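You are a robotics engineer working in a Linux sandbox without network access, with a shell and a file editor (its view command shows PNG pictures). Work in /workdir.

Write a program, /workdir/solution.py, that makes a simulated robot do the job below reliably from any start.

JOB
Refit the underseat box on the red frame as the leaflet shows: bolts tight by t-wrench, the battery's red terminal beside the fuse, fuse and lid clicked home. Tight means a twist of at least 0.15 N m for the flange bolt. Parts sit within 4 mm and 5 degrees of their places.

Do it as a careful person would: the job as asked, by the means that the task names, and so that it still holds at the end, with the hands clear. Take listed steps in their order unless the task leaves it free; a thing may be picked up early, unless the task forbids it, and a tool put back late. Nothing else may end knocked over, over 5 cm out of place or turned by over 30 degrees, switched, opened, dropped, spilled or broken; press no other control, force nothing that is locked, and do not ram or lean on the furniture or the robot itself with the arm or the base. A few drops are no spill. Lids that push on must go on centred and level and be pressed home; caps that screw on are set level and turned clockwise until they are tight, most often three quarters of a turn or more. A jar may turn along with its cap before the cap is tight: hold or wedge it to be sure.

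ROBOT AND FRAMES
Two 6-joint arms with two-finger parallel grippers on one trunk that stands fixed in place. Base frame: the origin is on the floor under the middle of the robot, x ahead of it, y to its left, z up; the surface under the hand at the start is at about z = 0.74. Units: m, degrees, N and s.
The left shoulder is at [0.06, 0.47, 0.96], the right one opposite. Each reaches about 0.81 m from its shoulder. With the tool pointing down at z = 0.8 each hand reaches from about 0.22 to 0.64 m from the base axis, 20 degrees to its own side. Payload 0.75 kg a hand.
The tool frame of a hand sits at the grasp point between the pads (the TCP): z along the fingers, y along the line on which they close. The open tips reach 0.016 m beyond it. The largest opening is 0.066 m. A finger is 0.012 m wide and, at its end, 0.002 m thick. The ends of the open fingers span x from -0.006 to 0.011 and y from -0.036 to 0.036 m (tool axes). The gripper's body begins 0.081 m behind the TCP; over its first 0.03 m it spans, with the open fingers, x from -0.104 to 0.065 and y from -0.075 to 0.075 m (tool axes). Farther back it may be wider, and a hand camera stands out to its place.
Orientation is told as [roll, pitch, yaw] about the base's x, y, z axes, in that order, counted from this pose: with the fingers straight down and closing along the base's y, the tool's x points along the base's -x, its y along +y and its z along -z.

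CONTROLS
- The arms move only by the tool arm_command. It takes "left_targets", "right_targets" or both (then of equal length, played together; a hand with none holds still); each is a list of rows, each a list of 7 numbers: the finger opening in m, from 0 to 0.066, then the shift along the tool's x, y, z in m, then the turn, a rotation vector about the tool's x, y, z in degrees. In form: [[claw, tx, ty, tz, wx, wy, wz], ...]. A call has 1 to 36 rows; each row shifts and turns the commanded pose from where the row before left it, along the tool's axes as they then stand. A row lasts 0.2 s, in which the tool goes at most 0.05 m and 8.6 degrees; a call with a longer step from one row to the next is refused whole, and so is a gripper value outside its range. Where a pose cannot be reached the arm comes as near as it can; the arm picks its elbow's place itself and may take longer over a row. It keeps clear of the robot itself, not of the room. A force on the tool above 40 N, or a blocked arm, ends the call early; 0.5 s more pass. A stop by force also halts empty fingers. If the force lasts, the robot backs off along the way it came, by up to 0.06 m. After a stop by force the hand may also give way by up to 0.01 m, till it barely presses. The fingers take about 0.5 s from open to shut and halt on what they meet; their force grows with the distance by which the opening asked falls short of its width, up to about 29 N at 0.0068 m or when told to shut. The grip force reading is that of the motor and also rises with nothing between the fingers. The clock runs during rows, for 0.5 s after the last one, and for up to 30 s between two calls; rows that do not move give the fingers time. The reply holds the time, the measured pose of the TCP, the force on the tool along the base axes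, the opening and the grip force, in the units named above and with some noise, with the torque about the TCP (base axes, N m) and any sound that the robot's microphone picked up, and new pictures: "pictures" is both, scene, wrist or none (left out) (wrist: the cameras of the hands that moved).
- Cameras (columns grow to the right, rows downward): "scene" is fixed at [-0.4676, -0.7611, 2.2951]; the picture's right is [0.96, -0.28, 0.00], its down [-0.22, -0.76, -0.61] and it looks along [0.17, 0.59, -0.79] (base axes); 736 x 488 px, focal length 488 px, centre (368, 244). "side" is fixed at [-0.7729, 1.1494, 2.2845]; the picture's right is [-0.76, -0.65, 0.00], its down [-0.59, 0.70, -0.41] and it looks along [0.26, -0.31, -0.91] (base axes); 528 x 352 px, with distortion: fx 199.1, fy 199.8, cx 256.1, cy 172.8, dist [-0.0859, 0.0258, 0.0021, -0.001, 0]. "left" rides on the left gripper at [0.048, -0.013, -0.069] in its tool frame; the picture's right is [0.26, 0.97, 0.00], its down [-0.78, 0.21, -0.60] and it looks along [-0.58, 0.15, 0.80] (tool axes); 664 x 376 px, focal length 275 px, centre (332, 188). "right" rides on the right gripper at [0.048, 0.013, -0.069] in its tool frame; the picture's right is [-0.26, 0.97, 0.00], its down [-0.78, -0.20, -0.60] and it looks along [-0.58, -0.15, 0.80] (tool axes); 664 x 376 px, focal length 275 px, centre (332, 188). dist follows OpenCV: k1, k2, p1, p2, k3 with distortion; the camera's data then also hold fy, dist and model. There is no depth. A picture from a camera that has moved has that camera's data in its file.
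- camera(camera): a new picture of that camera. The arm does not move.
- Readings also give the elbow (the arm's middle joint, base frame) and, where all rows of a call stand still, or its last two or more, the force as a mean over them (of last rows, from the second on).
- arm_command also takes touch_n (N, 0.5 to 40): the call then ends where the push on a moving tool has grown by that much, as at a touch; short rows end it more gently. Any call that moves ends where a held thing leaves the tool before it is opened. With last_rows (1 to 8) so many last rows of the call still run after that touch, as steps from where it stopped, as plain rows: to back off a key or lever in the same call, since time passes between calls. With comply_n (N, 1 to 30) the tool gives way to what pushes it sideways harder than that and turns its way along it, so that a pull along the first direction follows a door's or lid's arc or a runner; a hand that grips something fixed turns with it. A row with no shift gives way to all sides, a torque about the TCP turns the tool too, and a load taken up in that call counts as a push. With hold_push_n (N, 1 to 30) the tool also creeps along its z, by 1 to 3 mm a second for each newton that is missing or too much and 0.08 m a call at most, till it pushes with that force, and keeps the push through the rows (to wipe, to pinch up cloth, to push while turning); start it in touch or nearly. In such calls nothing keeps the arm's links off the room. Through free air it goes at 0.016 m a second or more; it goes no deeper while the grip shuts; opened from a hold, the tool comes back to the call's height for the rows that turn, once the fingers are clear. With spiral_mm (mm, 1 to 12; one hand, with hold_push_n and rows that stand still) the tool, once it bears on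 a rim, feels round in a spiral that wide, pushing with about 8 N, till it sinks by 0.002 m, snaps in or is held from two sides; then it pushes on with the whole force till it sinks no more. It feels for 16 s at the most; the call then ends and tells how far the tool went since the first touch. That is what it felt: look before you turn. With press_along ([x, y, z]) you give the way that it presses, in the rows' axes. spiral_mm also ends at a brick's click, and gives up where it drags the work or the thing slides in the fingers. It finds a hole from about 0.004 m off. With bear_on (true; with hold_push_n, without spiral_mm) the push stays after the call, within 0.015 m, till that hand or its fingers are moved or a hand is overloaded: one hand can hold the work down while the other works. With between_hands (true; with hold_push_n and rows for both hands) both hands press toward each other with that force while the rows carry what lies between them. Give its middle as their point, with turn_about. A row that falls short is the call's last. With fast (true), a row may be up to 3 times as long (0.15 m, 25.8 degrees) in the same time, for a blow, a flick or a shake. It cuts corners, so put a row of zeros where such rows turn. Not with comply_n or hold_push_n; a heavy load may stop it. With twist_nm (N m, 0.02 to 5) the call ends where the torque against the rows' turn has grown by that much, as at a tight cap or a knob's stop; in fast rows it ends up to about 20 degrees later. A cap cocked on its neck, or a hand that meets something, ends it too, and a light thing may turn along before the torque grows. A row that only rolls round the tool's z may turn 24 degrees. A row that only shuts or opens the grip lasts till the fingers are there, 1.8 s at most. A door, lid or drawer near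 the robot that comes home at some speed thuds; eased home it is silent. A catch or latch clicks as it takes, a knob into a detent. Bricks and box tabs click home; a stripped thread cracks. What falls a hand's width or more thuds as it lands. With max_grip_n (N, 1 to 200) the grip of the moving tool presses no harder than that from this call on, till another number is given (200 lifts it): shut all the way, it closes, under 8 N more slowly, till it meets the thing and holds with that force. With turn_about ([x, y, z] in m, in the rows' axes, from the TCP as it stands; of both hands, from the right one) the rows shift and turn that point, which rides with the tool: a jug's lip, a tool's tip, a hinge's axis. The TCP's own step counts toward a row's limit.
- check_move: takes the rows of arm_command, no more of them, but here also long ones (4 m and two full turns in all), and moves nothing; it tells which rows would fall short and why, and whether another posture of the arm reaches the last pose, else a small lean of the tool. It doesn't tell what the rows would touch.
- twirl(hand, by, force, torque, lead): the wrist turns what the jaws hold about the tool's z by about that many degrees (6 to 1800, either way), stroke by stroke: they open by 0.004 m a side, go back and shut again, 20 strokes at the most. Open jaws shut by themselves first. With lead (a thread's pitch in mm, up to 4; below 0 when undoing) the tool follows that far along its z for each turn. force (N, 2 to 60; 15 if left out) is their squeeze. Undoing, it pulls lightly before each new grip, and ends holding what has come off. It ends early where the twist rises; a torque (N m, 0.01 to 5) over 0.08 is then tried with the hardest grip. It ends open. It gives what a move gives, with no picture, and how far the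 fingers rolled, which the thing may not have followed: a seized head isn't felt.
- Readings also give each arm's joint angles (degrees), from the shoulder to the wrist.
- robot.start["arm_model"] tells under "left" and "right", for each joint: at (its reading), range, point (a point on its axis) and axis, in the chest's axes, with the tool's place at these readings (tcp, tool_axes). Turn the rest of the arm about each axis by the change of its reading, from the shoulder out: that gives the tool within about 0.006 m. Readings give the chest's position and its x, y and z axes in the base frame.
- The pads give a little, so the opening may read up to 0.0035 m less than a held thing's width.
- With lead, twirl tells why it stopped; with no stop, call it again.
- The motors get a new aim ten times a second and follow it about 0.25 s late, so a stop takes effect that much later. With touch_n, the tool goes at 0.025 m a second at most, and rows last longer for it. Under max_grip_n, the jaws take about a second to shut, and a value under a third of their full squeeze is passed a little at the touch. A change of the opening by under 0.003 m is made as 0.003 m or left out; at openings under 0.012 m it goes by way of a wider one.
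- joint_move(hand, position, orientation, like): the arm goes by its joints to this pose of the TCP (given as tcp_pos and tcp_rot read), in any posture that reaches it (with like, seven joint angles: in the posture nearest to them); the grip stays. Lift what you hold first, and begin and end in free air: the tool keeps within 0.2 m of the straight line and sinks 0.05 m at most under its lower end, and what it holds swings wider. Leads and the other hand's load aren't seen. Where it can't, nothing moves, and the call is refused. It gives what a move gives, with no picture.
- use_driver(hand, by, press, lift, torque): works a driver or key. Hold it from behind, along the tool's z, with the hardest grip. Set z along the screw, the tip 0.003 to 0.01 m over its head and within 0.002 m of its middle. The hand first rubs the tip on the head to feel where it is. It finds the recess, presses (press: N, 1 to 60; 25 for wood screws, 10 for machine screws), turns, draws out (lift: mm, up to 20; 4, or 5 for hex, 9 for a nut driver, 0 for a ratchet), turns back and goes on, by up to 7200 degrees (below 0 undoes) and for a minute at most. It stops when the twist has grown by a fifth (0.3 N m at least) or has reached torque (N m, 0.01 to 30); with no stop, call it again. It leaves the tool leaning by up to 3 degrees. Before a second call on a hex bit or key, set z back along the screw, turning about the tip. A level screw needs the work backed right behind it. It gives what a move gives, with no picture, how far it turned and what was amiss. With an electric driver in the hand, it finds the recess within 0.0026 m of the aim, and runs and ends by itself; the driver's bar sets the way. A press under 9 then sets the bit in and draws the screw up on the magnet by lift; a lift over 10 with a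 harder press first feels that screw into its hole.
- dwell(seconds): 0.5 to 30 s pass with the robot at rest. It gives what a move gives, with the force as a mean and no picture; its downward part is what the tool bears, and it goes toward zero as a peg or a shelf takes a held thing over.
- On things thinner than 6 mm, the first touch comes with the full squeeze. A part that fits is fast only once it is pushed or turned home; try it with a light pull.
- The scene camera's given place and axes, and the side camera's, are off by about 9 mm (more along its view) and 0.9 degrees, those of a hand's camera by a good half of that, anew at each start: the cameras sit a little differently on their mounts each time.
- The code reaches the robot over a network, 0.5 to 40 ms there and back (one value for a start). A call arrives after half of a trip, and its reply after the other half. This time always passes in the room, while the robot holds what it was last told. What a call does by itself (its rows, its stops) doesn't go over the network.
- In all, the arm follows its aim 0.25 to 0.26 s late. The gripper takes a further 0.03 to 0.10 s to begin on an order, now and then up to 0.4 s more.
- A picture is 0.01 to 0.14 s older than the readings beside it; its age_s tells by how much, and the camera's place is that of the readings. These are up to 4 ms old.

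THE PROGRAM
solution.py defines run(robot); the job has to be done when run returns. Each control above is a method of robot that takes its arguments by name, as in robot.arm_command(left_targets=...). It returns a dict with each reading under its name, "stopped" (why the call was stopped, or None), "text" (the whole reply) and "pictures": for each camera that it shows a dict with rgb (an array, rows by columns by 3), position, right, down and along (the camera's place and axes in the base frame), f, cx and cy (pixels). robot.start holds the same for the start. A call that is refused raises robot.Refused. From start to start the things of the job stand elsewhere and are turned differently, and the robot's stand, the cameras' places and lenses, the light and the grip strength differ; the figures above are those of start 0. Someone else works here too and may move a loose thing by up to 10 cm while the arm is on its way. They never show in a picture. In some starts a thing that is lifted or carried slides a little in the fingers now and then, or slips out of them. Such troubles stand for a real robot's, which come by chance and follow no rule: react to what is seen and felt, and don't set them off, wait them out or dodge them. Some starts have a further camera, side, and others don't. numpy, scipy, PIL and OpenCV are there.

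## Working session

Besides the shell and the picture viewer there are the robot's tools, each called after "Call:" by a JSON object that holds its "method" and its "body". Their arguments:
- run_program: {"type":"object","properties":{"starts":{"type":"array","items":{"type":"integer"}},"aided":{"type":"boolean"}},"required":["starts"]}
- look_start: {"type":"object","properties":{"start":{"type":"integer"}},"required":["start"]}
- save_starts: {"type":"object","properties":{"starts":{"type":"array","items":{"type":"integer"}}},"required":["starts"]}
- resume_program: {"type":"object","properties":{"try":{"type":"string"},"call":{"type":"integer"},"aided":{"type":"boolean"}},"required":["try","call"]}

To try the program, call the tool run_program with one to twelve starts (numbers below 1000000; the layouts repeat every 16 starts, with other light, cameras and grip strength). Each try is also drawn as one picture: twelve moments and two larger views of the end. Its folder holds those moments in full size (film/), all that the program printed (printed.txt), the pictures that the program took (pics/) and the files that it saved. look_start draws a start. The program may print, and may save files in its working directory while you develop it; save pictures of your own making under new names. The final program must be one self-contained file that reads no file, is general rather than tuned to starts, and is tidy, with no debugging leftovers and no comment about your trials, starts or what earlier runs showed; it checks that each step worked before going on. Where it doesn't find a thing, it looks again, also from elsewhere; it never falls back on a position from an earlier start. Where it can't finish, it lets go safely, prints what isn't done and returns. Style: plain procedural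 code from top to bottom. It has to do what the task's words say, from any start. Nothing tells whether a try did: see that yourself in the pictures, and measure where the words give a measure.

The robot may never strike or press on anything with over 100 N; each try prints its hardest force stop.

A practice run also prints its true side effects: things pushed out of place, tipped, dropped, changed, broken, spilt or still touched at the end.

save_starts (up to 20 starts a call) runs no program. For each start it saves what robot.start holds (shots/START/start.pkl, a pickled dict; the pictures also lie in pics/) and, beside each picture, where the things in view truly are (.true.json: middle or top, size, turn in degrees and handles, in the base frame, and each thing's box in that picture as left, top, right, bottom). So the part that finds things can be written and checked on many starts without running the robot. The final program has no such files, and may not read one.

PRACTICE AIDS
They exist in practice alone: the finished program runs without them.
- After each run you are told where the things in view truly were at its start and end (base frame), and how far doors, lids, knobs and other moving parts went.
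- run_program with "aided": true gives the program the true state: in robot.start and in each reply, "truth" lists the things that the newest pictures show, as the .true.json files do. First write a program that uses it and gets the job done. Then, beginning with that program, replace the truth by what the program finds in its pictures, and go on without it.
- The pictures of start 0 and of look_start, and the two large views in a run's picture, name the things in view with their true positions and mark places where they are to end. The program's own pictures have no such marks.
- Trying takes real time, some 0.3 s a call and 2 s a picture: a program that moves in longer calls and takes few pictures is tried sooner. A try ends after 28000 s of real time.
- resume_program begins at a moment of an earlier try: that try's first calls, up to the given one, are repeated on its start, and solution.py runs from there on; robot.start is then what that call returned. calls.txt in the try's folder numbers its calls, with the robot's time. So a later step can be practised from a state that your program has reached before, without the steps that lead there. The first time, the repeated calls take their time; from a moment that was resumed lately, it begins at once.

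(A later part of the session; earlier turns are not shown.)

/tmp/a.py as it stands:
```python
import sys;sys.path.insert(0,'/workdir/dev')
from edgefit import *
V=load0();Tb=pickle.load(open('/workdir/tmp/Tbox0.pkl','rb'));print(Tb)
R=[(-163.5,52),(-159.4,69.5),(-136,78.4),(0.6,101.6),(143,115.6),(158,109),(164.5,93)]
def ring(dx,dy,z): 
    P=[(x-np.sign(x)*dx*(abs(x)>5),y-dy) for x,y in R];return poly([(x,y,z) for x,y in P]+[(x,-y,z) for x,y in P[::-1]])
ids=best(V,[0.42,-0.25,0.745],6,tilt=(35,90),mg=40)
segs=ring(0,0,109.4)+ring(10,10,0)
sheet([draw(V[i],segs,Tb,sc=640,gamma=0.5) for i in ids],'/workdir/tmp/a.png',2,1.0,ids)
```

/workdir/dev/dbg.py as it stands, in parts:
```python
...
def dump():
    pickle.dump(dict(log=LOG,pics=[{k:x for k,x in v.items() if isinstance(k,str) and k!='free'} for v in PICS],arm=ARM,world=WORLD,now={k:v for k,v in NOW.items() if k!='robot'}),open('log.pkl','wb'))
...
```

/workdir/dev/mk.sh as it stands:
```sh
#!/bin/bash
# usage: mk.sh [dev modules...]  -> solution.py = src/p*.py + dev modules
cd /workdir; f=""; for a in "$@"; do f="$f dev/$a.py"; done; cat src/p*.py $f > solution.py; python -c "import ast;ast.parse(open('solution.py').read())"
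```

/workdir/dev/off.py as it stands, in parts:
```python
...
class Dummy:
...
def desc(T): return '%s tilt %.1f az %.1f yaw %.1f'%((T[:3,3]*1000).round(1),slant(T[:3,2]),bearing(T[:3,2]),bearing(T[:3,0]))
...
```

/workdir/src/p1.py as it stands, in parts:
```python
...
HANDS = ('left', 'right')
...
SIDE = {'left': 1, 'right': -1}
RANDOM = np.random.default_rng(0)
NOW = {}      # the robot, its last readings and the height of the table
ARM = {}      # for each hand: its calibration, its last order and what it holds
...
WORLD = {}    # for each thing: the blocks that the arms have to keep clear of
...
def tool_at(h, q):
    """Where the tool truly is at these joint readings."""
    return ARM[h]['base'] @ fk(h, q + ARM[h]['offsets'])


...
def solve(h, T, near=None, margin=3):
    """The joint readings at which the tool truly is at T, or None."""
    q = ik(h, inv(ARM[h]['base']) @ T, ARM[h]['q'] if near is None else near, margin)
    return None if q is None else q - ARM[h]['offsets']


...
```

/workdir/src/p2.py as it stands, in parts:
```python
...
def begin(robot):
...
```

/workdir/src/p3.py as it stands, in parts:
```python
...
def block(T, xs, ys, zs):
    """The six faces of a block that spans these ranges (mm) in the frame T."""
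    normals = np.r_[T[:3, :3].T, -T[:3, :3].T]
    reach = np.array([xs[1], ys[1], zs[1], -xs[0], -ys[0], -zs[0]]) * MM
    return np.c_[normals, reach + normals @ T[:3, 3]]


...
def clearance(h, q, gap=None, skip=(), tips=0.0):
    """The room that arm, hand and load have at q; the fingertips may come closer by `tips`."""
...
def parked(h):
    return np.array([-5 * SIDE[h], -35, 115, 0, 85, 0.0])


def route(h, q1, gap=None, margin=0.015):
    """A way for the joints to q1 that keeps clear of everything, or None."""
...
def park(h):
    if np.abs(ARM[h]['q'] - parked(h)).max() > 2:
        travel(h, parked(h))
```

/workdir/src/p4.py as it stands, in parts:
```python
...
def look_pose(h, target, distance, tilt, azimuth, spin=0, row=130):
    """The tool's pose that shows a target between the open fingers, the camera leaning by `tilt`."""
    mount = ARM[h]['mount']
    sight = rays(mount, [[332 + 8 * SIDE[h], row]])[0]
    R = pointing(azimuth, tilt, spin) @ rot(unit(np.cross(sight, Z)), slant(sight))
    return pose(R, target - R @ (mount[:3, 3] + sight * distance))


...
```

View /workdir/tmp/a.png

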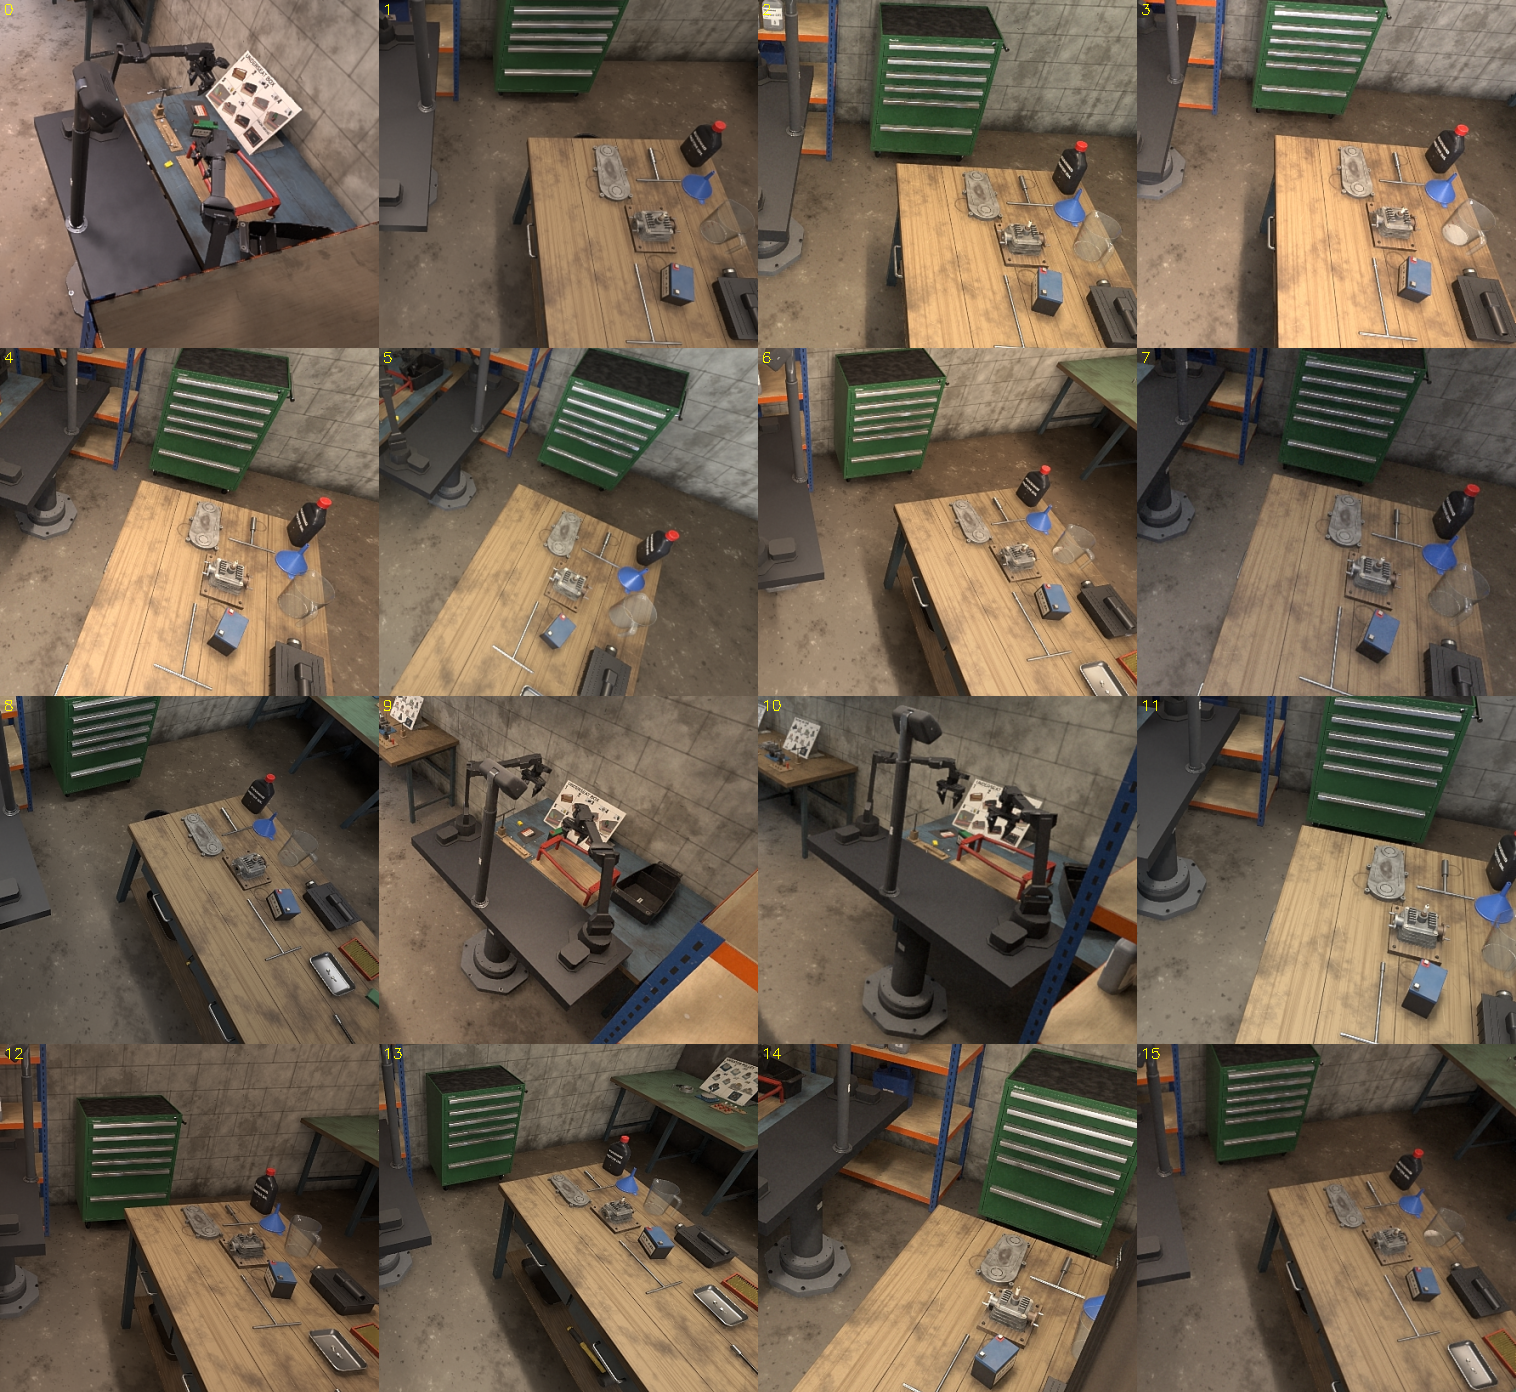

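```bash
cd /workdir; export OMP_NUM_THREADS=1; cat dev/old_p6.py | sed -n 1,200p | grep -n "def fit_bolt" -A22; cat > src/p7.py <<'EOF'


# ------------------------------------------------- survey and calibration

def survey(h):
    """Pictures of one half of the bench from high up, in postures that differ as much as they can."""
    chosen = [ARM[h]['q']]
    for y, x in product((0.55, 0.4, 0.25, 0.1, -0.05), (0.28, 0.4, 0.52, 0.64)):
        options = []
        while len(options) < 12:
            far, tilt, azimuth, spin = RANDOM.uniform((0.28, 0, -180, -180), (0.5, 42, 180, 180))
            T = look_pose(h, np.array([x, y * SIDE[h], NOW['table']]), far, tilt, azimuth, spin)
            q = solve(h, T, parked(h), 10)
            if q is not None and abs(q[3]) < 110 and abs(q[5]) < 130 and 0.02 < clearance(h, q, 0.066) < 0.09:
                options.append(q)
        chosen.append(max(options, key=lambda q: np.linalg.norm((q - chosen) * [1, 2, 1.5, 1, 1, 0.5], axis=1).min()))
    views, left = [], chosen[1:]
    while left:
        travel(h, left.pop(np.argmin(np.abs(left - ARM[h]['q']).max(1))), 0.066)
        views.append(snap(h))
    park(h)
    return views
EOF
cat > dev/e24.py <<'EOF'
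def run(robot):
    begin(robot);I=np.eye(4)
    try:
        WORLD['room']=[block(I,(150,900),(-900,900),(0,935)),block(I,(720,900),(-900,900),(0,1100)),block(I,(-600,600),(-1000,-620),(0,2000)),block(I,(-150,60),(-100,100),(0,1500))]
        t=time.time()
        park('right');print(time.time()-t)
        for h in HANDS: survey(h);print(time.time()-t,NOW['read']['t'])
    finally: dump()
EOF
cat > tmp/t7.py <<'EOF'
exec(open('/workdir/dev/off.py').read())
begin(Dummy(3));I=np.eye(4)
WORLD['room']=[block(I,(150,900),(-900,900),(0,935)),block(I,(720,900),(-900,900),(0,1100)),block(I,(-600,600),(-1000,-620),(0,2000)),block(I,(-150,60),(-100,100),(0,1500))]
def travel(h,q,gap=None):
    w=route(h,q,gap);ARM[h]['q']=q;T=tool_at(h,q);print(h,q.round(),w and len(w),desc(T@ARM[h]['mount']))
def snap(h): return
t=time.time()
park('right')
for h in HANDS: survey(h);print(time.time()-t)
EOF
python tmp/t7.py
```

```text
15:def fit_bolt(views, place, reach=4, solids=()):
16-    """The pose and score of a bolt that lies within `reach` mm of a place on a surface."""
17-    grid = np.pad(lattice((-reach, reach), (-reach, reach), (0, 0), 0.8) / MM, ((0, 0), (0, 3)))
18-    found = []
19-    for tilt, roll in BOLT_RESTS:
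20-        for yaw in range(0, 60 if tilt == 180 else 360, 15):
21-            T = resting(BOLT, rz(yaw) @ ry(tilt) @ rz(roll), place)
22-            scores = edge_scores(views, BOLT, T, grid, 1, solids)[0]
23-            found.append((scores.max(), shift(grid[scores.argmax(), :3] * MM) @ T))
24-    found.sort(key=lambda f: -f[0])
25-    fits = [refine(views, BOLT, T, [0.8, 0.8, 0.5, 3, 3, 5], (1, 1, 0, 0, 0), solids) for _, T in found[:5]]
26-    return max(fits, key=lambda f: f[1])
27-
28-
29-def tool_on(R, point, pad=PAD):
30-    """The pose of a tool that is turned by R and has its pads at a point."""
31-    return pose(R, point - R @ pad)
32-
33-
34-def facing(direction, closing):
35-    """The turn of a tool that points along a direction and closes along another."""
36-    z = unit(direction)
37-    y = unit(closing - z * (z @ closing))
right [  5. -35. 115.   0.  85.   0.] 18 [ 218.  -443.4 1154. ] tilt 128.7 az -6.3 yaw 80.6
left [-31. -46. 127. -13.  80. -30.] 7 [ 135.7  347.7 1137. ] tilt 134.1 az -11.8 yaw 102.4
left [-28.  16.  81. -43.  51. -63.] 12 [ 452.9  135.7 1145.3] tilt 149.4 az -22.5 yaw 169.7
left [ -71.    8.   78.   -8.   68. -106.] 11 [ 162.4   -0.6 1172.3] tilt 156.7 az 6.5 yaw 144.6
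left [ -42.   33.   53.    8.  111. -101.] 9 [ 411.6  116.1 1064.2] tilt 127.9 az 85.5 yaw 167.0
left [ -15.   37.   55.  -55.   83. -119.] 13 [ 586.8  205.1 1105. ] tilt 145.1 az -143.1 yaw -160.8
left [  24.   14.   91.  -50.   60. -107.] 12 [ 555.9  576.2 1104.3] tilt 160.0 az -86.1 yaw -111.8
left [-26. -12. 127. -50.  37. -93.] 13 [ 352.6  233.9 1089.2] tilt 169.7 az -66.6 yaw -155.4
left [ 34. -25. 137. -68.  43. -46.] 11 [ 355.6  531.9 1112.8] tilt 149.4 az 21.3 yaw -119.1
left [-13.  27.  78. -48. 107. -33.] 17 [ 423.5  276.3 1095.9] tilt 157.9 az -116.6 yaw 128.9
left [-18.  25.  59. -19. 101.  40.] 13 [ 457.9  325.1 1108.1] tilt 136.6 az -67.0 yaw 44.4
left [-67.  36.  48.  27.  95.  28.] 10 [ 303.3   58.2 1091.3] tilt 139.0 az -43.1 yaw 11.7
left [-61.  18.  68.  24. 115.  91.] 10 [ 327.   177.3 1161. ] tilt 165.1 az 175.0 yaw -37.1
left [-61.  14.  92.  62.  70. 121.] 11 [ 398.8  119.7 1122.9] tilt 152.6 az 45.2 yaw -87.5
left [-63. -12. 119.  55.  65.  99.] 4 [ 319.8  243.5 1136.1] tilt 165.1 az 1.0 yaw -79.0
left [-25.   9.  86.   6.  59.  94.] 11 [ 496.4  333.  1110.4] tilt 136.8 az -73.8 yaw -16.8
left [ -1. -38. 144.  12.  35. 111.] 9 [ 301.8  527.8 1063.1] tilt 140.5 az -49.3 yaw -21.0
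left [ 40.  30.  51. -11. 109. 108.] 12 [ 411.8  795.7 1103.1] tilt 131.6 az -65.1 yaw 32.7
left [-97. -31. 155.  42. 107.  39.] 28 [ 142.9  419.9 1069.4] tilt 150.3 az 21.5 yaw -45.7
left [ 66. -42. 127. -38. 115. -35.] 37 [ 170.5  487.8 1183.5] tilt 168.3 az 4.1 yaw -160.5
left [152. -33. 158. -34. 100. -49.] 16 [  64.1  588.  1034.2] tilt 151.8 az -25.7 yaw -58.7
left [ -5. -35. 115.   0.  85.   0.] 32 [ 218.   443.4 1154. ] tilt 128.7 az 6.3 yaw 99.4
0.6029767990112305
right [ 34. -12. 112.  18.  72. -11.] 7 [ 253.1 -285.5 1083.8] tilt 134.3 az 45.2 yaw 116.9
right [ 51.  27.  72.   4. 113.  23.] 8 [ 271.1 -147.2 1065.4] tilt 162.5 az -44.9 yaw 107.8
right [ 70.  -7. 106.  -8. 109.  39.] 6 [ 115.8 -241.7 1112.2] tilt 143.4 az -24.7 yaw 108.6
right [ 10.  31.  51.  39. 108.  17.] 14 [ 470.6 -303.1 1149.4] tilt 150.3 az 51.8 yaw 70.2
right [16. 32. 65. 58. 66. 63.] 10 [ 551.2 -195.5 1119.5] tilt 154.5 az 54.5 yaw 2.1
right [-4. 10. 95. 26. 64. 91.] 8 [ 513.6 -410.4 1075.1] tilt 170.2 az -110.6 yaw -29.8
right [ 15. -12. 123.  39.  22.  94.] 5 [ 427.4 -313.8 1119.2] tilt 157.3 az -4.0 yaw -43.6
right [ 57.  -1. 110.  -2.  20. 121.] 9 [ 286.   -65.8 1106.7] tilt 145.9 az 5.5 yaw -0.8
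right [46. 18. 76. 36. 70. 99.] 7 [ 335.9  -32.5 1134. ] tilt 176.5 az 167.1 yaw 15.5
right [ 72.  32.  42.  -6.  85. 111.] 7 [ 213.2   83.7 1144.3] tilt 145.1 az -23.9 yaw 34.7
right [  1.  31.  47.  14.  81. 126.] 19 [ 637.  -398.1 1152.7] tilt 168.2 az -130.4 yaw -50.0
right [-16. -56. 144.  20.  39. 117.] 12 [ 275.8 -477.1 1146.5] tilt 155.6 az -36.0 yaw -77.1
right [-130.  -75.  152.   43.  111.   80.] 13 [ 159.2 -538.7 1098.8] tilt 172.0 az 19.8 yaw -118.7
right [ -1.  23.  69. -15. 115. -45.] 48 [ 434.6 -524.  1113.5] tilt 174.7 az 30.8 yaw 116.8
right [ 30.  -3.  94. -24.  96. -85.] 11 [ 376.9 -398.4 1158.5] tilt 168.8 az 90.8 yaw -171.3
right [  46.  -33.  117.  -24.   71. -122.] 9 [ 300.7 -355.3 1194.4] tilt 164.4 az 88.6 yaw -110.1
right [   8.   -3.  117.  -52.   35. -116.] 9 [ 485.9 -495.5 1092.9] tilt 166.9 az -13.2 yaw -123.0
right [  72.   21.   74.  -25.   92. -102.] 17 [ 288.9  -74.2 1094. ] tilt 166.9 az -173.9 yaw -110.6
right [  53.   47.   44.  -45.   79. -106.] 8 [ 511.4  -78.1 1060.3] tilt 169.2 az 4.0 yaw -118.5
right [  74.  -17.  132.  -66.   57. -128.] 11 [ 252.1 -190.5 1099.6] tilt 148.0 az -31.3 yaw -61.4
right [  5. -35. 115.   0.  85.   0.] 35 [ 218.  -443.4 1154. ] tilt 128.7 az -6.3 yaw 80.6
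1.3216133117675781
```

```bash
cd /workdir; export OMP_NUM_THREADS=1; cat > src/p7.py <<'EOF'


# ------------------------------------------------- survey and calibration

def survey(h):
    """Pictures of one half of the bench from high up, in postures that differ as much as they can."""
    chosen = [ARM[h]['q']]
    for y, x in product((0.55, 0.4, 0.25, 0.1, -0.05), (0.28, 0.4, 0.52, 0.64)):
        tries = (solve(h, look_pose(h, np.array([x, y * SIDE[h], NOW['table']]), *how), parked(h), 10)
                 for how in RANDOM.uniform((0.26, 0, -180, -180), (0.5, 42, 180, 180), (400, 4)))
        options = [q for q in tries if q is not None and -80 < q[0] * SIDE[h] < 25 and abs(q[3]) < 110
                   and abs(q[5]) < 130 and 0.02 < clearance(h, q, 0.066) < 0.07]
        options.sort(key=lambda q: np.linalg.norm((q - chosen) * [1, 2, 1.5, 1, 1, 0.5], axis=1).min())
        chosen += options[-1:]
    views, left = [], chosen[1:]
    while left:
        travel(h, left.pop(np.argmin(np.abs(left - ARM[h]['q']).max(1))), 0.066)
        views.append(snap(h))
    park(h)
    return views
EOF
python tmp/t7.py; dev/mk.sh dbg e24
```

```text
right [  5. -35. 115.   0.  85.   0.] 18 [ 218.  -443.4 1154. ] tilt 128.7 az -6.3 yaw 80.6
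left [-16.  39.  39. -19. 100.  33.] 9 [ 520.3  313.2 1083.6] tilt 133.2 az -55.3 yaw 51.5
left [ 12.  20.  76. -21. 114.  64.] 9 [ 415.8  544.5 1089.8] tilt 131.9 az -80.3 yaw 50.4
left [ -7.  21.  48.  30. 111. 109.] 12 [ 503.6  523.5 1229.1] tilt 171.3 az -88.6 yaw 0.2
left [-28.   2.  88.  25.  62. 117.] 8 [ 492.6  343.9 1176.9] tilt 160.4 az -66.1 yaw -51.5
left [  9. -17. 121.  21.  39. 107.] 9 [ 388.5  599.1 1111.6] tilt 145.5 az -32.1 yaw -12.1
left [-65.  14.  91.  43. 109.  75.] 13 [ 303.8  207.2 1125.8] tilt 162.2 az 72.7 yaw -30.4
left [-75.  37.  49.  35. 115.  53.] 6 [ 257.3   64.5 1113.8] tilt 163.6 az -20.0 yaw -19.4
left [-77. -33. 128.   8.  84. -36.] 14 [  74.6  314.4 1084.9] tilt 136.6 az -23.0 yaw 62.6
left [-15. -20. 130. -11.  41. -68.] 16 [ 330.3  331.4 1053.5] tilt 139.0 az 34.4 yaw 165.8
left [ -15.  -54.  142.  -12.   67. -108.] 6 [ 208.3  364.9 1102.3] tilt 161.2 az 65.1 yaw -157.1
left [ -62.   -2.  102.    8.   34. -122.] 14 [ 256.7   50.9 1142.6] tilt 143.6 az -0.6 yaw 171.5
left [ -33.   22.   76.   20.   69. -100.] 9 [ 485.9  185.3 1045.1] tilt 127.7 az 59.3 yaw 164.8
left [ -51.   43.   33.  -21.  111. -100.] 9 [ 329.9   -2.4 1105.9] tilt 155.9 az 87.6 yaw 145.3
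left [-28.  35.  59. -40.  52. -96.] 10 [ 555.7  104.1 1107.8] tilt 164.3 az -41.4 yaw -167.4
left [  19.    3.  113.  -56.   58. -120.] 14 [ 492.9  514.9 1059.7] tilt 142.9 az -102.9 yaw -99.2
left [ 21.  35.  57. -20. 111. -68.] 14 [ 525.1  557.7 1063. ] tilt 156.7 az 152.1 yaw -173.1
left [-45.   3. 116. -60.  42. -62.] 20 [ 272.6  102.1 1064.9] tilt 164.6 az -66.4 yaw 166.2
left [-55. -15. 138. -89. -15. -52.] 8 [ 280.1  177.1 1065.9] tilt 147.8 az 0.7 yaw -147.3
left [-68. -30. 141.  42.  92. 109.] 46 [ 232.8  372.2 1082.3] tilt 154.1 az 101.0 yaw -69.9
left [-66.  -1. 121.  62.  18. 123.] 11 [ 282.8   85.6 1072.7] tilt 163.5 az -44.6 yaw -136.7
left [ -5. -35. 115.   0.  85.   0.] 36 [ 218.   443.4 1154. ] tilt 128.7 az 6.3 yaw 99.4
2.0411324501037598
right [-10.   1. 115.  60.  88.  33.] 14 [ 373.  -392.4 1112.4] tilt 152.0 az 73.7 yaw 8.5
right [-21. -26. 145.  67.  66.  15.] 5 [ 277.2 -410.5 1076.1] tilt 143.5 az 15.7 yaw -10.8
right [22. 22. 93. 73. 45. 39.] 12 [ 487.  -172.  1064.9] tilt 147.5 az 39.2 yaw -3.1
right [ 41. -34. 147.  72.  41.  40.] 11 [ 161.9 -232.8 1098.3] tilt 145.8 az 50.7 yaw 12.8
right [  6.  -5. 114.  16.  43. 105.] 12 [ 455.1 -367.  1072. ] tilt 163.2 az -72.5 yaw -36.6
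right [ 19. -45. 139.   3.  49. 125.] 6 [ 272.6 -360.7 1114.3] tilt 159.6 az -52.3 yaw -38.6
right [ 61. -24. 104.   3.  84. 110.] 9 [ 161.1 -192.6 1199.6] tilt 153.3 az -40.5 yaw 24.6
right [ 56.   6. 100.  -9.  54.  63.] 8 [ 265.8 -112.4 1036.8] tilt 128.0 az -1.9 yaw 73.8
right [-3. 14. 82.  5. 90. 87.] 14 [ 488.1 -434.1 1077.5] tilt 145.9 az -116.5 yaw -15.4
right [ -8.  34.  42.  30. 101.  57.] 7 [ 558.5 -432.5 1159.6] tilt 163.3 az -24.2 yaw 14.1
right [ 67.  44.  39.  -7.  79. 125.] 20 [ 290.3  112.  1058.1] tilt 148.4 az -44.2 yaw 15.5
right [ 71.  21.  58.   1. 116.  23.] 17 [ 157.6  -95.9 1164.3] tilt 154.0 az 17.2 yaw 124.0
right [ 54.  42.  39. -33. 101. -38.] 8 [ 409.7 -123.4 1095.5] tilt 143.0 az 25.4 yaw 164.4
right [ 73.  26.  71. -45.  78. -58.] 8 [ 311.5  -63.1 1095.9] tilt 148.5 az 50.3 yaw -137.0
right [ 66.  -9. 106. -29. 111. -64.] 9 [ 229.7 -297.5 1159.8] tilt 176.6 az -74.8 yaw -158.3
right [  17.   18.   84.  -31.  111. -101.] 9 [ 451.8 -457.4 1099.4] tilt 152.6 az -177.1 yaw -178.5
right [  3.  36.  51. -26.  89. -95.] 6 [ 585.8 -544.3 1086. ] tilt 166.2 az 52.5 yaw 174.4
right [  50.   13.   99.  -60.   54. -119.] 16 [ 454.2 -175.4 1088.9] tilt 159.3 az -39.9 yaw -90.8
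right [  28.  -26.  127.  -51.   63. -114.] 10 [ 358.7 -442.3 1149.7] tilt 166.4 az -39.7 yaw -124.8
right [   0.  -12.  113.   12.   73. -118.] 11 [ 375.4 -492.6 1075.6] tilt 133.0 az 91.0 yaw -170.6
right [  5. -35. 115.   0.  85.   0.] 17 [ 218.  -443.4 1154. ] tilt 128.7 az -6.3 yaw 80.6
3.9569225311279297
```

Call:
{"method": "run_program", "body": {"starts": [1,2,3,4,5,6,7,8,9,10,11,12], "aided": true}}

```text
start 1: the program ran to its end; ended at 141 s after 85 calls; force stops 0; side effects: none; picture: runs/036_start1/film.png
truly, at the start (base frame, m): underseat box middle [0.561, -0.474, 0.795], turned -5.0 degrees; slim battery middle [0.625, 0.154, 0.787], turned 74.0 degrees; flange bolt middle [0.354, 0.322, 0.747], turned 143.0 degrees; flange bolt middle [0.394, 0.195, 0.749], turned -175.0 degrees; flange bolt middle [0.341, 0.216, 0.747], turned 139.0 degrees; flange bolt middle [0.375, 0.156, 0.747], turned 147.0 degrees; fuse block middle [0.472, 0.202, 0.753], turned 7.0 degrees; battery lid middle [0.589, 0.307, 0.749], turned -94.0 degrees; short t-wrench middle [0.445, 0.39, 0.83], turned 0.0 degrees
truly, at the end (base frame, m): underseat box middle [0.561, -0.474, 0.795], turned -5.0 degrees; slim battery middle [0.625, 0.154, 0.787], turned 74.0 degrees; flange bolt middle [0.354, 0.322, 0.747], turned 143.0 degrees; flange bolt middle [0.394, 0.195, 0.749], turned -175.0 degrees; flange bolt middle [0.341, 0.216, 0.747], turned 139.0 degrees; flange bolt middle [0.375, 0.156, 0.747], turned 147.0 degrees; fuse block middle [0.472, 0.202, 0.753], turned 7.0 degrees; battery lid middle [0.589, 0.307, 0.749], turned -94.0 degrees; short t-wrench middle [0.445, 0.39, 0.83], turned 0.0 degrees; lid middle [0.293, -0.811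, 1.121], turned 177.0 degrees; spray can middle [0.293, -0.811, 1.037], turned 177.0 degrees; motor oil bottle middle [0.144, -0.805, 1.059], turned -180.0 degrees; lid middle [0.144, -0.805, 1.163], turned -180.0 degrees; coolant bottle middle [0.432, -0.807, 1.059], turned 176.0 degrees; lid middle [0.432, -0.807, 1.163], turned 176.0 degrees
0.870107889175415
   [6 arm_command] left hand out of reach, approached as far as the arm can: row 6 (row 6: the arm would meet the robot's body; short by 0.006 m and 0.0 degrees)
29.58260989189148 73.9
54.704508543014526 141.2

start 2: the program ran to its end; ended at 140 s after 85 calls; force stops 0; side effects: none; picture: runs/036_start2/film.png
truly, at the start (base frame, m): underseat box middle [0.626, -0.512, 0.795], turned 30.0 degrees; slim battery middle [0.647, 0.164, 0.787], turned -49.0 degrees; flange bolt middle [0.389, 0.214, 0.746], turned -146.0 degrees; flange bolt middle [0.359, 0.253, 0.747], turned 128.0 degrees; flange bolt middle [0.475, 0.179, 0.747], turned -126.0 degrees; flange bolt middle [0.387, 0.081, 0.747], turned -46.0 degrees; fuse block middle [0.352, 0.134, 0.748], turned -7.0 degrees; battery lid middle [0.574, 0.292, 0.749], turned -92.0 degrees; short t-wrench middle [0.445, 0.39, 0.83], turned 0.0 degrees
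truly, at the end (base frame, m): underseat box middle [0.626, -0.512, 0.795], turned 30.0 degrees; slim battery middle [0.647, 0.164, 0.787], turned -49.0 degrees; flange bolt middle [0.389, 0.214, 0.746], turned -146.0 degrees; flange bolt middle [0.359, 0.253, 0.747], turned 128.0 degrees; flange bolt middle [0.475, 0.179, 0.747], turned -126.0 degrees; flange bolt middle [0.387, 0.081, 0.747], turned -46.0 degrees; fuse block middle [0.352, 0.134, 0.748], turned -7.0 degrees; battery lid middle [0.574, 0.292, 0.749], turned -92.0 degrees; short t-wrench middle [0.445, 0.39, 0.83], turned 0.0 degrees; lid middle [0.293, -0.811, 1.121], turned 177.0 degrees; spray can middle [0.293, -0.811, 1.037], turned 177.0 degrees; motor oil bottle middle [0.144, -0.805, 1.059], turned -180.0 degrees; lid middle [0.144, -0.805, 1.163], turned -180.0 degrees; coolant bottle middle [0.432, -0.807, 1.059], turned 176.0 degrees; lid middle [0.432, -0.807, 1.163], turned 176.0 degrees
0.6400303840637207
   [36 arm_command] left hand out of reach, approached as far as the arm can: row 7 (row 7: the arm would meet the robot's body; short by 0.009 m and 3.0 degrees)
   [44 arm_command] left hand out of reach, approached as far as the arm can: row 3 (row 3: the arm can't take that pose from this posture; short by 0.004 m and 2.0 degrees)
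32.28146028518677 72.9
59.124982833862305 140.3

start 3: the program ran to its end; ended at 157 s after 87 calls; force stops 0; side effects: none; picture: runs/036_start3/film.png
truly, at the start (base frame, m): underseat box middle [0.541, -0.334, 0.795], turned 166.0 degrees; slim battery middle [0.627, 0.317, 0.787], turned -84.0 degrees; flange bolt middle [0.454, 0.346, 0.747], turned -49.0 degrees; fuse block middle [0.497, 0.318, 0.748], turned 175.0 degrees; battery lid middle [0.575, 0.446, 0.749], turned -97.0 degrees; short t-wrench middle [0.395, 0.54, 0.83], turned 0.0 degrees
truly, at the end (base frame, m): underseat box middle [0.541, -0.334, 0.795], turned 166.0 degrees; slim battery middle [0.627, 0.317, 0.787], turned -84.0 degrees; flange bolt middle [0.301, 0.259, 0.747], turned -92.0 degrees; fuse block middle [0.497, 0.318, 0.748], turned 175.0 degrees; battery lid middle [0.575, 0.446, 0.749], turned -97.0 degrees; lid middle [0.243, -0.661, 1.121], turned 177.0 degrees; spray can middle [0.243, -0.661, 1.037], turned 177.0 degrees; coolant bottle middle [0.382, -0.657, 1.059], turned 176.0 degrees; short t-wrench middle [0.395, 0.54, 0.83], turned 0.0 degrees; motor oil bottle middle [0.094, -0.655, 1.059], turned -180.0 degrees; motor oil bottle middle [-0.044, -0.655, 1.059], turned 177.0 degrees
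1.0532288551330566
35.77208137512207 88.9
61.43357968330383 157.3

start 4: the program ran to its end; ended at 147 s after 86 calls; force stops 0; side effects: none; picture: runs/036_start4/film.png
truly, at the start (base frame, m): underseat box middle [0.699, -0.452, 0.795], turned -178.0 degrees; slim battery middle [0.663, 0.227, 0.787], turned -80.0 degrees; flange bolt middle [0.409, 0.264, 0.755], turned 166.0 degrees; flange bolt middle [0.483, 0.251, 0.747], turned -37.0 degrees; flange bolt middle [0.384, 0.184, 0.747], turned 22.0 degrees; fuse block middle [0.352, -0.098, 0.748], turned -123.0 degrees; battery lid middle [0.633, 0.342, 0.749], turned -94.0 degrees; short t-wrench middle [0.445, 0.44, 0.83], turned 0.0 degrees
truly, at the end (base frame, m): underseat box middle [0.699, -0.452, 0.795], turned -178.0 degrees; slim battery middle [0.663, 0.227, 0.787], turned -80.0 degrees; flange bolt middle [0.476, 0.361, 0.747], turned -93.0 degrees; flange bolt middle [0.409, 0.264, 0.755], turned 166.0 degrees; fuse block middle [0.352, -0.098, 0.748], turned -123.0 degrees; battery lid middle [0.633, 0.342, 0.749], turned -94.0 degrees; short t-wrench middle [0.445, 0.44, 0.83], turned 0.0 degrees; lid middle [0.293, -0.761, 1.121], turned 177.0 degrees; spray can middle [0.293, -0.761, 1.037], turned 177.0 degrees; motor oil bottle middle [0.144, -0.755, 1.059], turned -180.0 degrees; coolant bottle middle [0.432, -0.757, 1.059], turned 176.0 degrees; motor oil bottle middle [0.006, -0.755, 1.059], turned 177.0 degrees
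0.8897507190704346
   [20 arm_command] left hand out of reach, approached as far as the arm can: row 9 (row 9: the arm would meet the robot's body; short by 0.007 m and 1.0 degrees)
31.65212368965149 79.8
59.28984045982361 147.1

start 5: the program ran to its end; ended at 146 s after 85 calls; force stops 0; side effects: none; picture: runs/036_start5/film.png
truly, at the start (base frame, m): underseat box middle [0.514, -0.381, 0.795], turned -94.0 degrees; slim battery middle [0.719, 0.259, 0.787], turned -122.0 degrees; flange bolt middle [0.482, 0.405, 0.755], turned 114.0 degrees; flange bolt middle [0.531, 0.334, 0.747], turned -146.0 degrees; flange bolt middle [0.401, 0.307, 0.747], turned 124.0 degrees; flange bolt middle [0.452, 0.215, 0.747], turned -144.0 degrees; fuse block middle [0.381, 0.125, 0.748], turned 139.0 degrees; battery lid middle [0.651, 0.385, 0.749], turned -93.0 degrees; short t-wrench middle [0.495, 0.49, 0.83], turned 0.0 degrees
truly, at the end (base frame, m): underseat box middle [0.514, -0.381, 0.795], turned -94.0 degrees; slim battery middle [0.719, 0.259, 0.787], turned -122.0 degrees; flange bolt middle [0.452, 0.215, 0.747], turned -144.0 degrees; fuse block middle [0.381, 0.125, 0.748], turned 139.0 degrees; battery lid middle [0.651, 0.385, 0.749], turned -93.0 degrees; lid middle [0.343, -0.711, 1.121], turned 177.0 degrees; motor oil bottle middle [0.194, -0.705, 1.059], turned -180.0 degrees; spray can middle [0.343, -0.711, 1.037], turned 177.0 degrees; lid middle [0.194, -0.705, 1.163], turned -180.0 degrees; short t-wrench middle [0.495, 0.49, 0.83], turned 0.0 degrees; coolant bottle middle [0.483, -0.706, 1.059], turned 176.0 degrees; lid middle [0.483, -0.706, 1.163], turned 176.0 degrees; motor oil bottle middle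 [0.056, -0.705, 1.059], turned 177.0 degrees; lid middle [0.056, -0.705, 1.163], turned 177.0 degrees
0.9799392223358154
32.12678933143616 77.5
59.18592309951782 145.6

start 6: the program ran to its end; ended at 150 s after 85 calls; force stops 0; side effects: none; picture: runs/036_start6/film.png
truly, at the start (base frame, m): underseat box middle [0.494, -0.441, 0.795], turned 26.0 degrees; slim battery middle [0.635, 0.254, 0.787], turned -92.0 degrees; flange bolt middle [0.433, 0.433, 0.755], turned -62.0 degrees; flange bolt middle [0.388, 0.273, 0.749], turned 158.0 degrees; flange bolt middle [0.482, 0.327, 0.747], turned 84.0 degrees; flange bolt middle [0.487, 0.235, 0.747], turned -132.0 degrees; fuse block middle [0.501, 0.393, 0.748], turned -92.0 degrees; battery lid middle [0.625, 0.407, 0.749], turned 93.0 degrees; short t-wrench middle [0.445, 0.49, 0.83], turned 0.0 degrees
truly, at the end (base frame, m): underseat box middle [0.494, -0.441, 0.795], turned 26.0 degrees; slim battery middle [0.635, 0.254, 0.787], turned -92.0 degrees; flange bolt middle [0.433, 0.433, 0.755], turned -62.0 degrees; flange bolt middle [0.388, 0.273, 0.749], turned 158.0 degrees; flange bolt middle [0.482, 0.327, 0.747], turned 84.0 degrees; flange bolt middle [0.487, 0.235, 0.747], turned -132.0 degrees; fuse block middle [0.501, 0.393, 0.748], turned -92.0 degrees; battery lid middle [0.625, 0.407, 0.749], turned 93.0 degrees; lid middle [0.293, -0.711, 1.121], turned 177.0 degrees; spray can middle [0.293, -0.711, 1.037], turned 177.0 degrees; motor oil bottle middle [0.144, -0.705, 1.059], turned -180.0 degrees; short t-wrench middle [0.445, 0.49, 0.83], turned 0.0 degrees; lid middle [0.144, -0.705, 1.163], turned -180.0 degrees; coolant bottle middle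 [0.432, -0.707, 1.059], turned 176.0 degrees; lid middle [0.432, -0.707, 1.163], turned 176.0 degrees; motor oil bottle middle [0.006, -0.705, 1.059], turned 177.0 degrees
0.9225926399230957
31.86153507232666 82.3
57.25311732292175 150.0

start 7: the program ran to its end; ended at 148 s after 85 calls; force stops 0; side effects: none; picture: runs/036_start7/film.png
truly, at the start (base frame, m): underseat box middle [0.606, -0.415, 0.795], turned -7.0 degrees; slim battery middle [0.605, 0.231, 0.787], turned -91.0 degrees; flange bolt middle [0.369, 0.386, 0.755], turned 167.0 degrees; flange bolt middle [0.322, 0.339, 0.747], turned 51.0 degrees; flange bolt middle [0.431, 0.241, 0.747], turned 139.0 degrees; flange bolt middle [0.523, 0.297, 0.747], turned 129.0 degrees; fuse block middle [0.424, 0.314, 0.753], turned 0.0 degrees; battery lid middle [0.617, 0.357, 0.749], turned -1.0 degrees; short t-wrench middle [0.395, 0.44, 0.83], turned 0.0 degrees
truly, at the end (base frame, m): underseat box middle [0.606, -0.415, 0.795], turned -7.0 degrees; slim battery middle [0.605, 0.231, 0.787], turned -91.0 degrees; flange bolt middle [0.369, 0.386, 0.755], turned 167.0 degrees; flange bolt middle [0.431, 0.241, 0.747], turned 139.0 degrees; flange bolt middle [0.523, 0.297, 0.747], turned 129.0 degrees; fuse block middle [0.424, 0.314, 0.753], turned 0.0 degrees; battery lid middle [0.617, 0.357, 0.749], turned -1.0 degrees; short t-wrench middle [0.395, 0.44, 0.83], turned 0.0 degrees; lid middle [0.243, -0.761, 1.121], turned 177.0 degrees; spray can middle [0.243, -0.761, 1.037], turned 177.0 degrees; coolant bottle middle [0.382, -0.757, 1.059], turned 176.0 degrees; lid middle [0.382, -0.757, 1.163], turned 176.0 degrees; motor oil bottle middle [0.094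, -0.755, 1.059], turned -180.0 degrees; lid middle [0.094, -0.755, 1.163], turned -180.0 degrees; motor oil bottle middle [-0.044, -0.755, 1.059], turned 177.0 degrees
0.9548437595367432
   [40 arm_command] left hand out of reach, approached as far as the arm can: row 21 (row 21: the arm would meet the robot's body; short by 0.005 m and 1.0 degrees)
31.551464796066284 80.1
56.33011078834534 148.2

start 8: the program ran to its end; ended at 142 s after 85 calls; force stops 0; side effects: none; picture: runs/036_start8/film.png
truly, at the start (base frame, m): underseat box middle [0.5, -0.385, 0.795], turned -77.0 degrees; slim battery middle [0.521, 0.267, 0.787], turned -153.0 degrees; flange bolt middle [0.414, 0.345, 0.747], turned 56.0 degrees; fuse block middle [0.419, 0.27, 0.748], turned 106.0 degrees; battery lid middle [0.546, 0.447, 0.749], turned 146.0 degrees; short t-wrench middle [0.345, 0.49, 0.83], turned 0.0 degrees
truly, at the end (base frame, m): underseat box middle [0.5, -0.385, 0.795], turned -77.0 degrees; slim battery middle [0.521, 0.267, 0.787], turned -153.0 degrees; flange bolt middle [0.414, 0.345, 0.747], turned 56.0 degrees; flange bolt middle [0.282, 0.334, 0.747], turned -127.0 degrees; fuse block middle [0.419, 0.27, 0.748], turned 106.0 degrees; battery lid middle [0.546, 0.447, 0.749], turned 146.0 degrees; short t-wrench middle [0.345, 0.49, 0.83], turned 0.0 degrees; coolant bottle middle [0.332, -0.707, 1.059], turned 176.0 degrees; lid middle [0.332, -0.707, 1.163], turned 176.0 degrees; lid middle [0.193, -0.711, 1.121], turned 177.0 degrees; spray can middle [0.193, -0.711, 1.037], turned 177.0 degrees; motor oil bottle middle [0.044, -0.705, 1.059], turned -180.0 degrees; lid middle [0.044, -0.705, 1.163], turned -180.0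 degrees
0.9542357921600342
29.916367769241333 74.1
54.176881313323975 141.7

start 9: the program ran to its end; ended at 152 s after 86 calls; force stops 0; side effects: none; picture: runs/036_start9/film.png
truly, at the start (base frame, m): underseat box middle [0.579, -0.433, 0.795], turned -178.0 degrees; slim battery middle [0.536, 0.149, 0.787], turned -97.0 degrees; flange bolt middle [0.321, 0.325, 0.75], turned 29.0 degrees; flange bolt middle [0.331, 0.22, 0.746], turned -38.0 degrees; flange bolt middle [0.418, 0.211, 0.747], turned 86.0 degrees; flange bolt middle [0.309, 0.125, 0.747], turned -130.0 degrees; fuse block middle [0.465, 0.394, 0.748], turned 80.0 degrees; battery lid middle [0.445, 0.286, 0.749], turned -90.0 degrees; short t-wrench middle [0.295, 0.39, 0.83], turned 0.0 degrees; leaflet middle [0.713, 0.119, 0.873], turned -90.0 degrees
truly, at the end (base frame, m): underseat box middle [0.579, -0.433, 0.795], turned -178.0 degrees; slim battery middle [0.536, 0.149, 0.787], turned -97.0 degrees; flange bolt middle [0.321, 0.325, 0.75], turned 29.0 degrees; flange bolt middle [0.331, 0.22, 0.746], turned -38.0 degrees; flange bolt middle [0.418, 0.211, 0.747], turned 86.0 degrees; flange bolt middle [0.309, 0.125, 0.747], turned -130.0 degrees; fuse block middle [0.465, 0.394, 0.748], turned 80.0 degrees; battery lid middle [0.445, 0.286, 0.749], turned -90.0 degrees; short t-wrench middle [0.295, 0.39, 0.83], turned 0.0 degrees; coolant bottle middle [0.282, -0.807, 1.059], turned 176.0 degrees; lid middle [0.282, -0.807, 1.163], turned 176.0 degrees; lid middle [0.143, -0.811, 1.121], turned 177.0 degrees; spray can middle [0.143, -0.811, 1.037], turned 177.0 degrees
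0.9614264965057373
   [26 arm_command] left hand out of reach, approached as far as the arm can: row 12 (row 12: the arm would meet the robot's body; short by 0.004 m and 1.0 degrees)
32.50969362258911 84.6
60.06080889701843 152.5

start 10: the program ran to its end; ended at 148 s after 85 calls; force stops 0; side effects: none; picture: runs/036_start10/film.png
truly, at the start (base frame, m): underseat box middle [0.521, -0.479, 0.795], turned -136.0 degrees; slim battery middle [0.514, 0.165, 0.787], turned -18.0 degrees; flange bolt middle [0.399, 0.213, 0.747], turned 168.0 degrees; flange bolt middle [0.363, 0.265, 0.755], turned -104.0 degrees; flange bolt middle [0.412, 0.188, 0.747], turned 164.0 degrees; flange bolt middle [0.298, 0.242, 0.749], turned 158.0 degrees; fuse block middle [0.405, 0.282, 0.748], turned -127.0 degrees; battery lid middle [0.56, 0.34, 0.749], turned 72.0 degrees; short t-wrench middle [0.345, 0.39, 0.83], turned 0.0 degrees
truly, at the end (base frame, m): underseat box middle [0.521, -0.479, 0.795], turned -136.0 degrees; slim battery middle [0.514, 0.165, 0.787], turned -18.0 degrees; flange bolt middle [0.399, 0.213, 0.747], turned 168.0 degrees; flange bolt middle [0.363, 0.265, 0.755], turned -104.0 degrees; fuse block middle [0.405, 0.282, 0.748], turned -127.0 degrees; battery lid middle [0.56, 0.34, 0.749], turned 72.0 degrees; short t-wrench middle [0.345, 0.39, 0.83], turned 0.0 degrees; coolant bottle middle [0.332, -0.807, 1.059], turned 176.0 degrees; motor oil bottle middle [0.044, -0.805, 1.059], turned -180.0 degrees; lid middle [0.044, -0.805, 1.163], turned -180.0 degrees
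0.8772382736206055
   [18 arm_command] left hand out of reach, approached as far as the arm can: row 14 (row 14: the arm would meet the robot's body; short by 0.007 m and 1.0 degrees)
31.565456867218018 80.0
59.75303912162781 148.2

start 11: the program ran to its end; ended at 155 s after 86 calls; force stops 0; side effects: none; picture: runs/036_start11/film.png
truly, at the start (base frame, m): underseat box middle [0.428, -0.434, 0.795], turned 88.0 degrees; slim battery middle [0.635, 0.206, 0.787], turned 61.0 degrees; flange bolt middle [0.427, 0.347, 0.746], turned -48.0 degrees; flange bolt middle [0.36, 0.284, 0.755], turned -17.0 degrees; flange bolt middle [0.461, 0.221, 0.747], turned -127.0 degrees; flange bolt middle [0.46, 0.188, 0.747], turned 104.0 degrees; fuse block middle [0.307, 0.36, 0.748], turned -142.0 degrees; battery lid middle [0.583, 0.337, 0.749], turned -90.0 degrees; short t-wrench middle [0.395, 0.44, 0.83], turned 0.0 degrees
truly, at the end (base frame, m): underseat box middle [0.428, -0.434, 0.795], turned 88.0 degrees; slim battery middle [0.635, 0.206, 0.787], turned 61.0 degrees; fuse block middle [0.307, 0.36, 0.748], turned -142.0 degrees; battery lid middle [0.583, 0.337, 0.749], turned -90.0 degrees; short t-wrench middle [0.395, 0.44, 0.83], turned 0.0 degrees; lid middle [0.243, -0.761, 1.121], turned 177.0 degrees; spray can middle [0.243, -0.761, 1.037], turned 177.0 degrees; coolant bottle middle [0.383, -0.756, 1.059], turned 176.0 degrees; lid middle [0.383, -0.756, 1.163], turned 176.0 degrees; motor oil bottle middle [0.094, -0.755, 1.059], turned -180.0 degrees; lid middle [0.094, -0.755, 1.163], turned -180.0 degrees; motor oil bottle middle [-0.044, -0.755, 1.059], turned 177.0 degrees
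1.0649659633636475
33.686687707901 87.5
60.66340208053589 155.0

start 12: the program ran to its end; ended at 153 s after 85 calls; force stops 0; side effects: none; picture: runs/036_start12/film.png
truly, at the start (base frame, m): underseat box middle [0.598, -0.349, 0.795], turned 161.0 degrees; slim battery middle [0.55, 0.326, 0.787], turned -111.0 degrees; flange bolt middle [0.457, 0.403, 0.755], turned 93.0 degrees; flange bolt middle [0.363, 0.358, 0.747], turned 162.0 degrees; flange bolt middle [0.394, 0.39, 0.747], turned -129.0 degrees; flange bolt middle [0.356, 0.312, 0.747], turned -118.0 degrees; fuse block middle [0.693, 0.316, 0.748], turned -48.0 degrees; battery lid middle [0.586, 0.446, 0.749], turned -92.0 degrees; short t-wrench middle [0.445, 0.54, 0.83], turned 0.0 degrees
truly, at the end (base frame, m): underseat box middle [0.598, -0.349, 0.795], turned 161.0 degrees; slim battery middle [0.55, 0.326, 0.787], turned -111.0 degrees; flange bolt middle [0.457, 0.403, 0.755], turned 93.0 degrees; flange bolt middle [0.363, 0.358, 0.747], turned 162.0 degrees; flange bolt middle [0.394, 0.39, 0.747], turned -129.0 degrees; flange bolt middle [0.356, 0.312, 0.747], turned -118.0 degrees; fuse block middle [0.693, 0.316, 0.748], turned -48.0 degrees; battery lid middle [0.586, 0.446, 0.749], turned -92.0 degrees; lid middle [0.293, -0.661, 1.121], turned 177.0 degrees; spray can middle [0.293, -0.661, 1.037], turned 177.0 degrees; motor oil bottle middle [0.144, -0.655, 1.059], turned -180.0 degrees; lid middle [0.144, -0.655, 1.163], turned -180.0 degrees; coolant bottle middle [0.433, -0.656, 1.059], turned 176.0 degrees; lid middle [0.433, -0.656, 1.163], turned 176.0 degrees; short t-wrench middle [0.445, 0.54, 0.83], turned 0.0 degrees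; motor oil bottle middle [0.006, -0.655, 1.059], turned 177.0 degrees
1.0700204372406006
   [18 arm_command] left hand out of reach, approached as far as the arm can: row 11 (row 11: the arm would meet the robot's body; short by 0.006 m and 2.0 degrees)
33.89879775047302 84.9
61.04378342628479 153.2
```

```bash
ls /workdir/runs | tail -13; du -sh /workdir/runs; df -h /workdir | tail -1
```

```text
035_start0
036_start1
036_start10
036_start11
036_start12
036_start2
036_start3
036_start4
036_start5
036_start6
036_start7
036_start8
036_start9
1.5G	/workdir/runs
/dev/vda        252G  3.6G   78G   5% /
```

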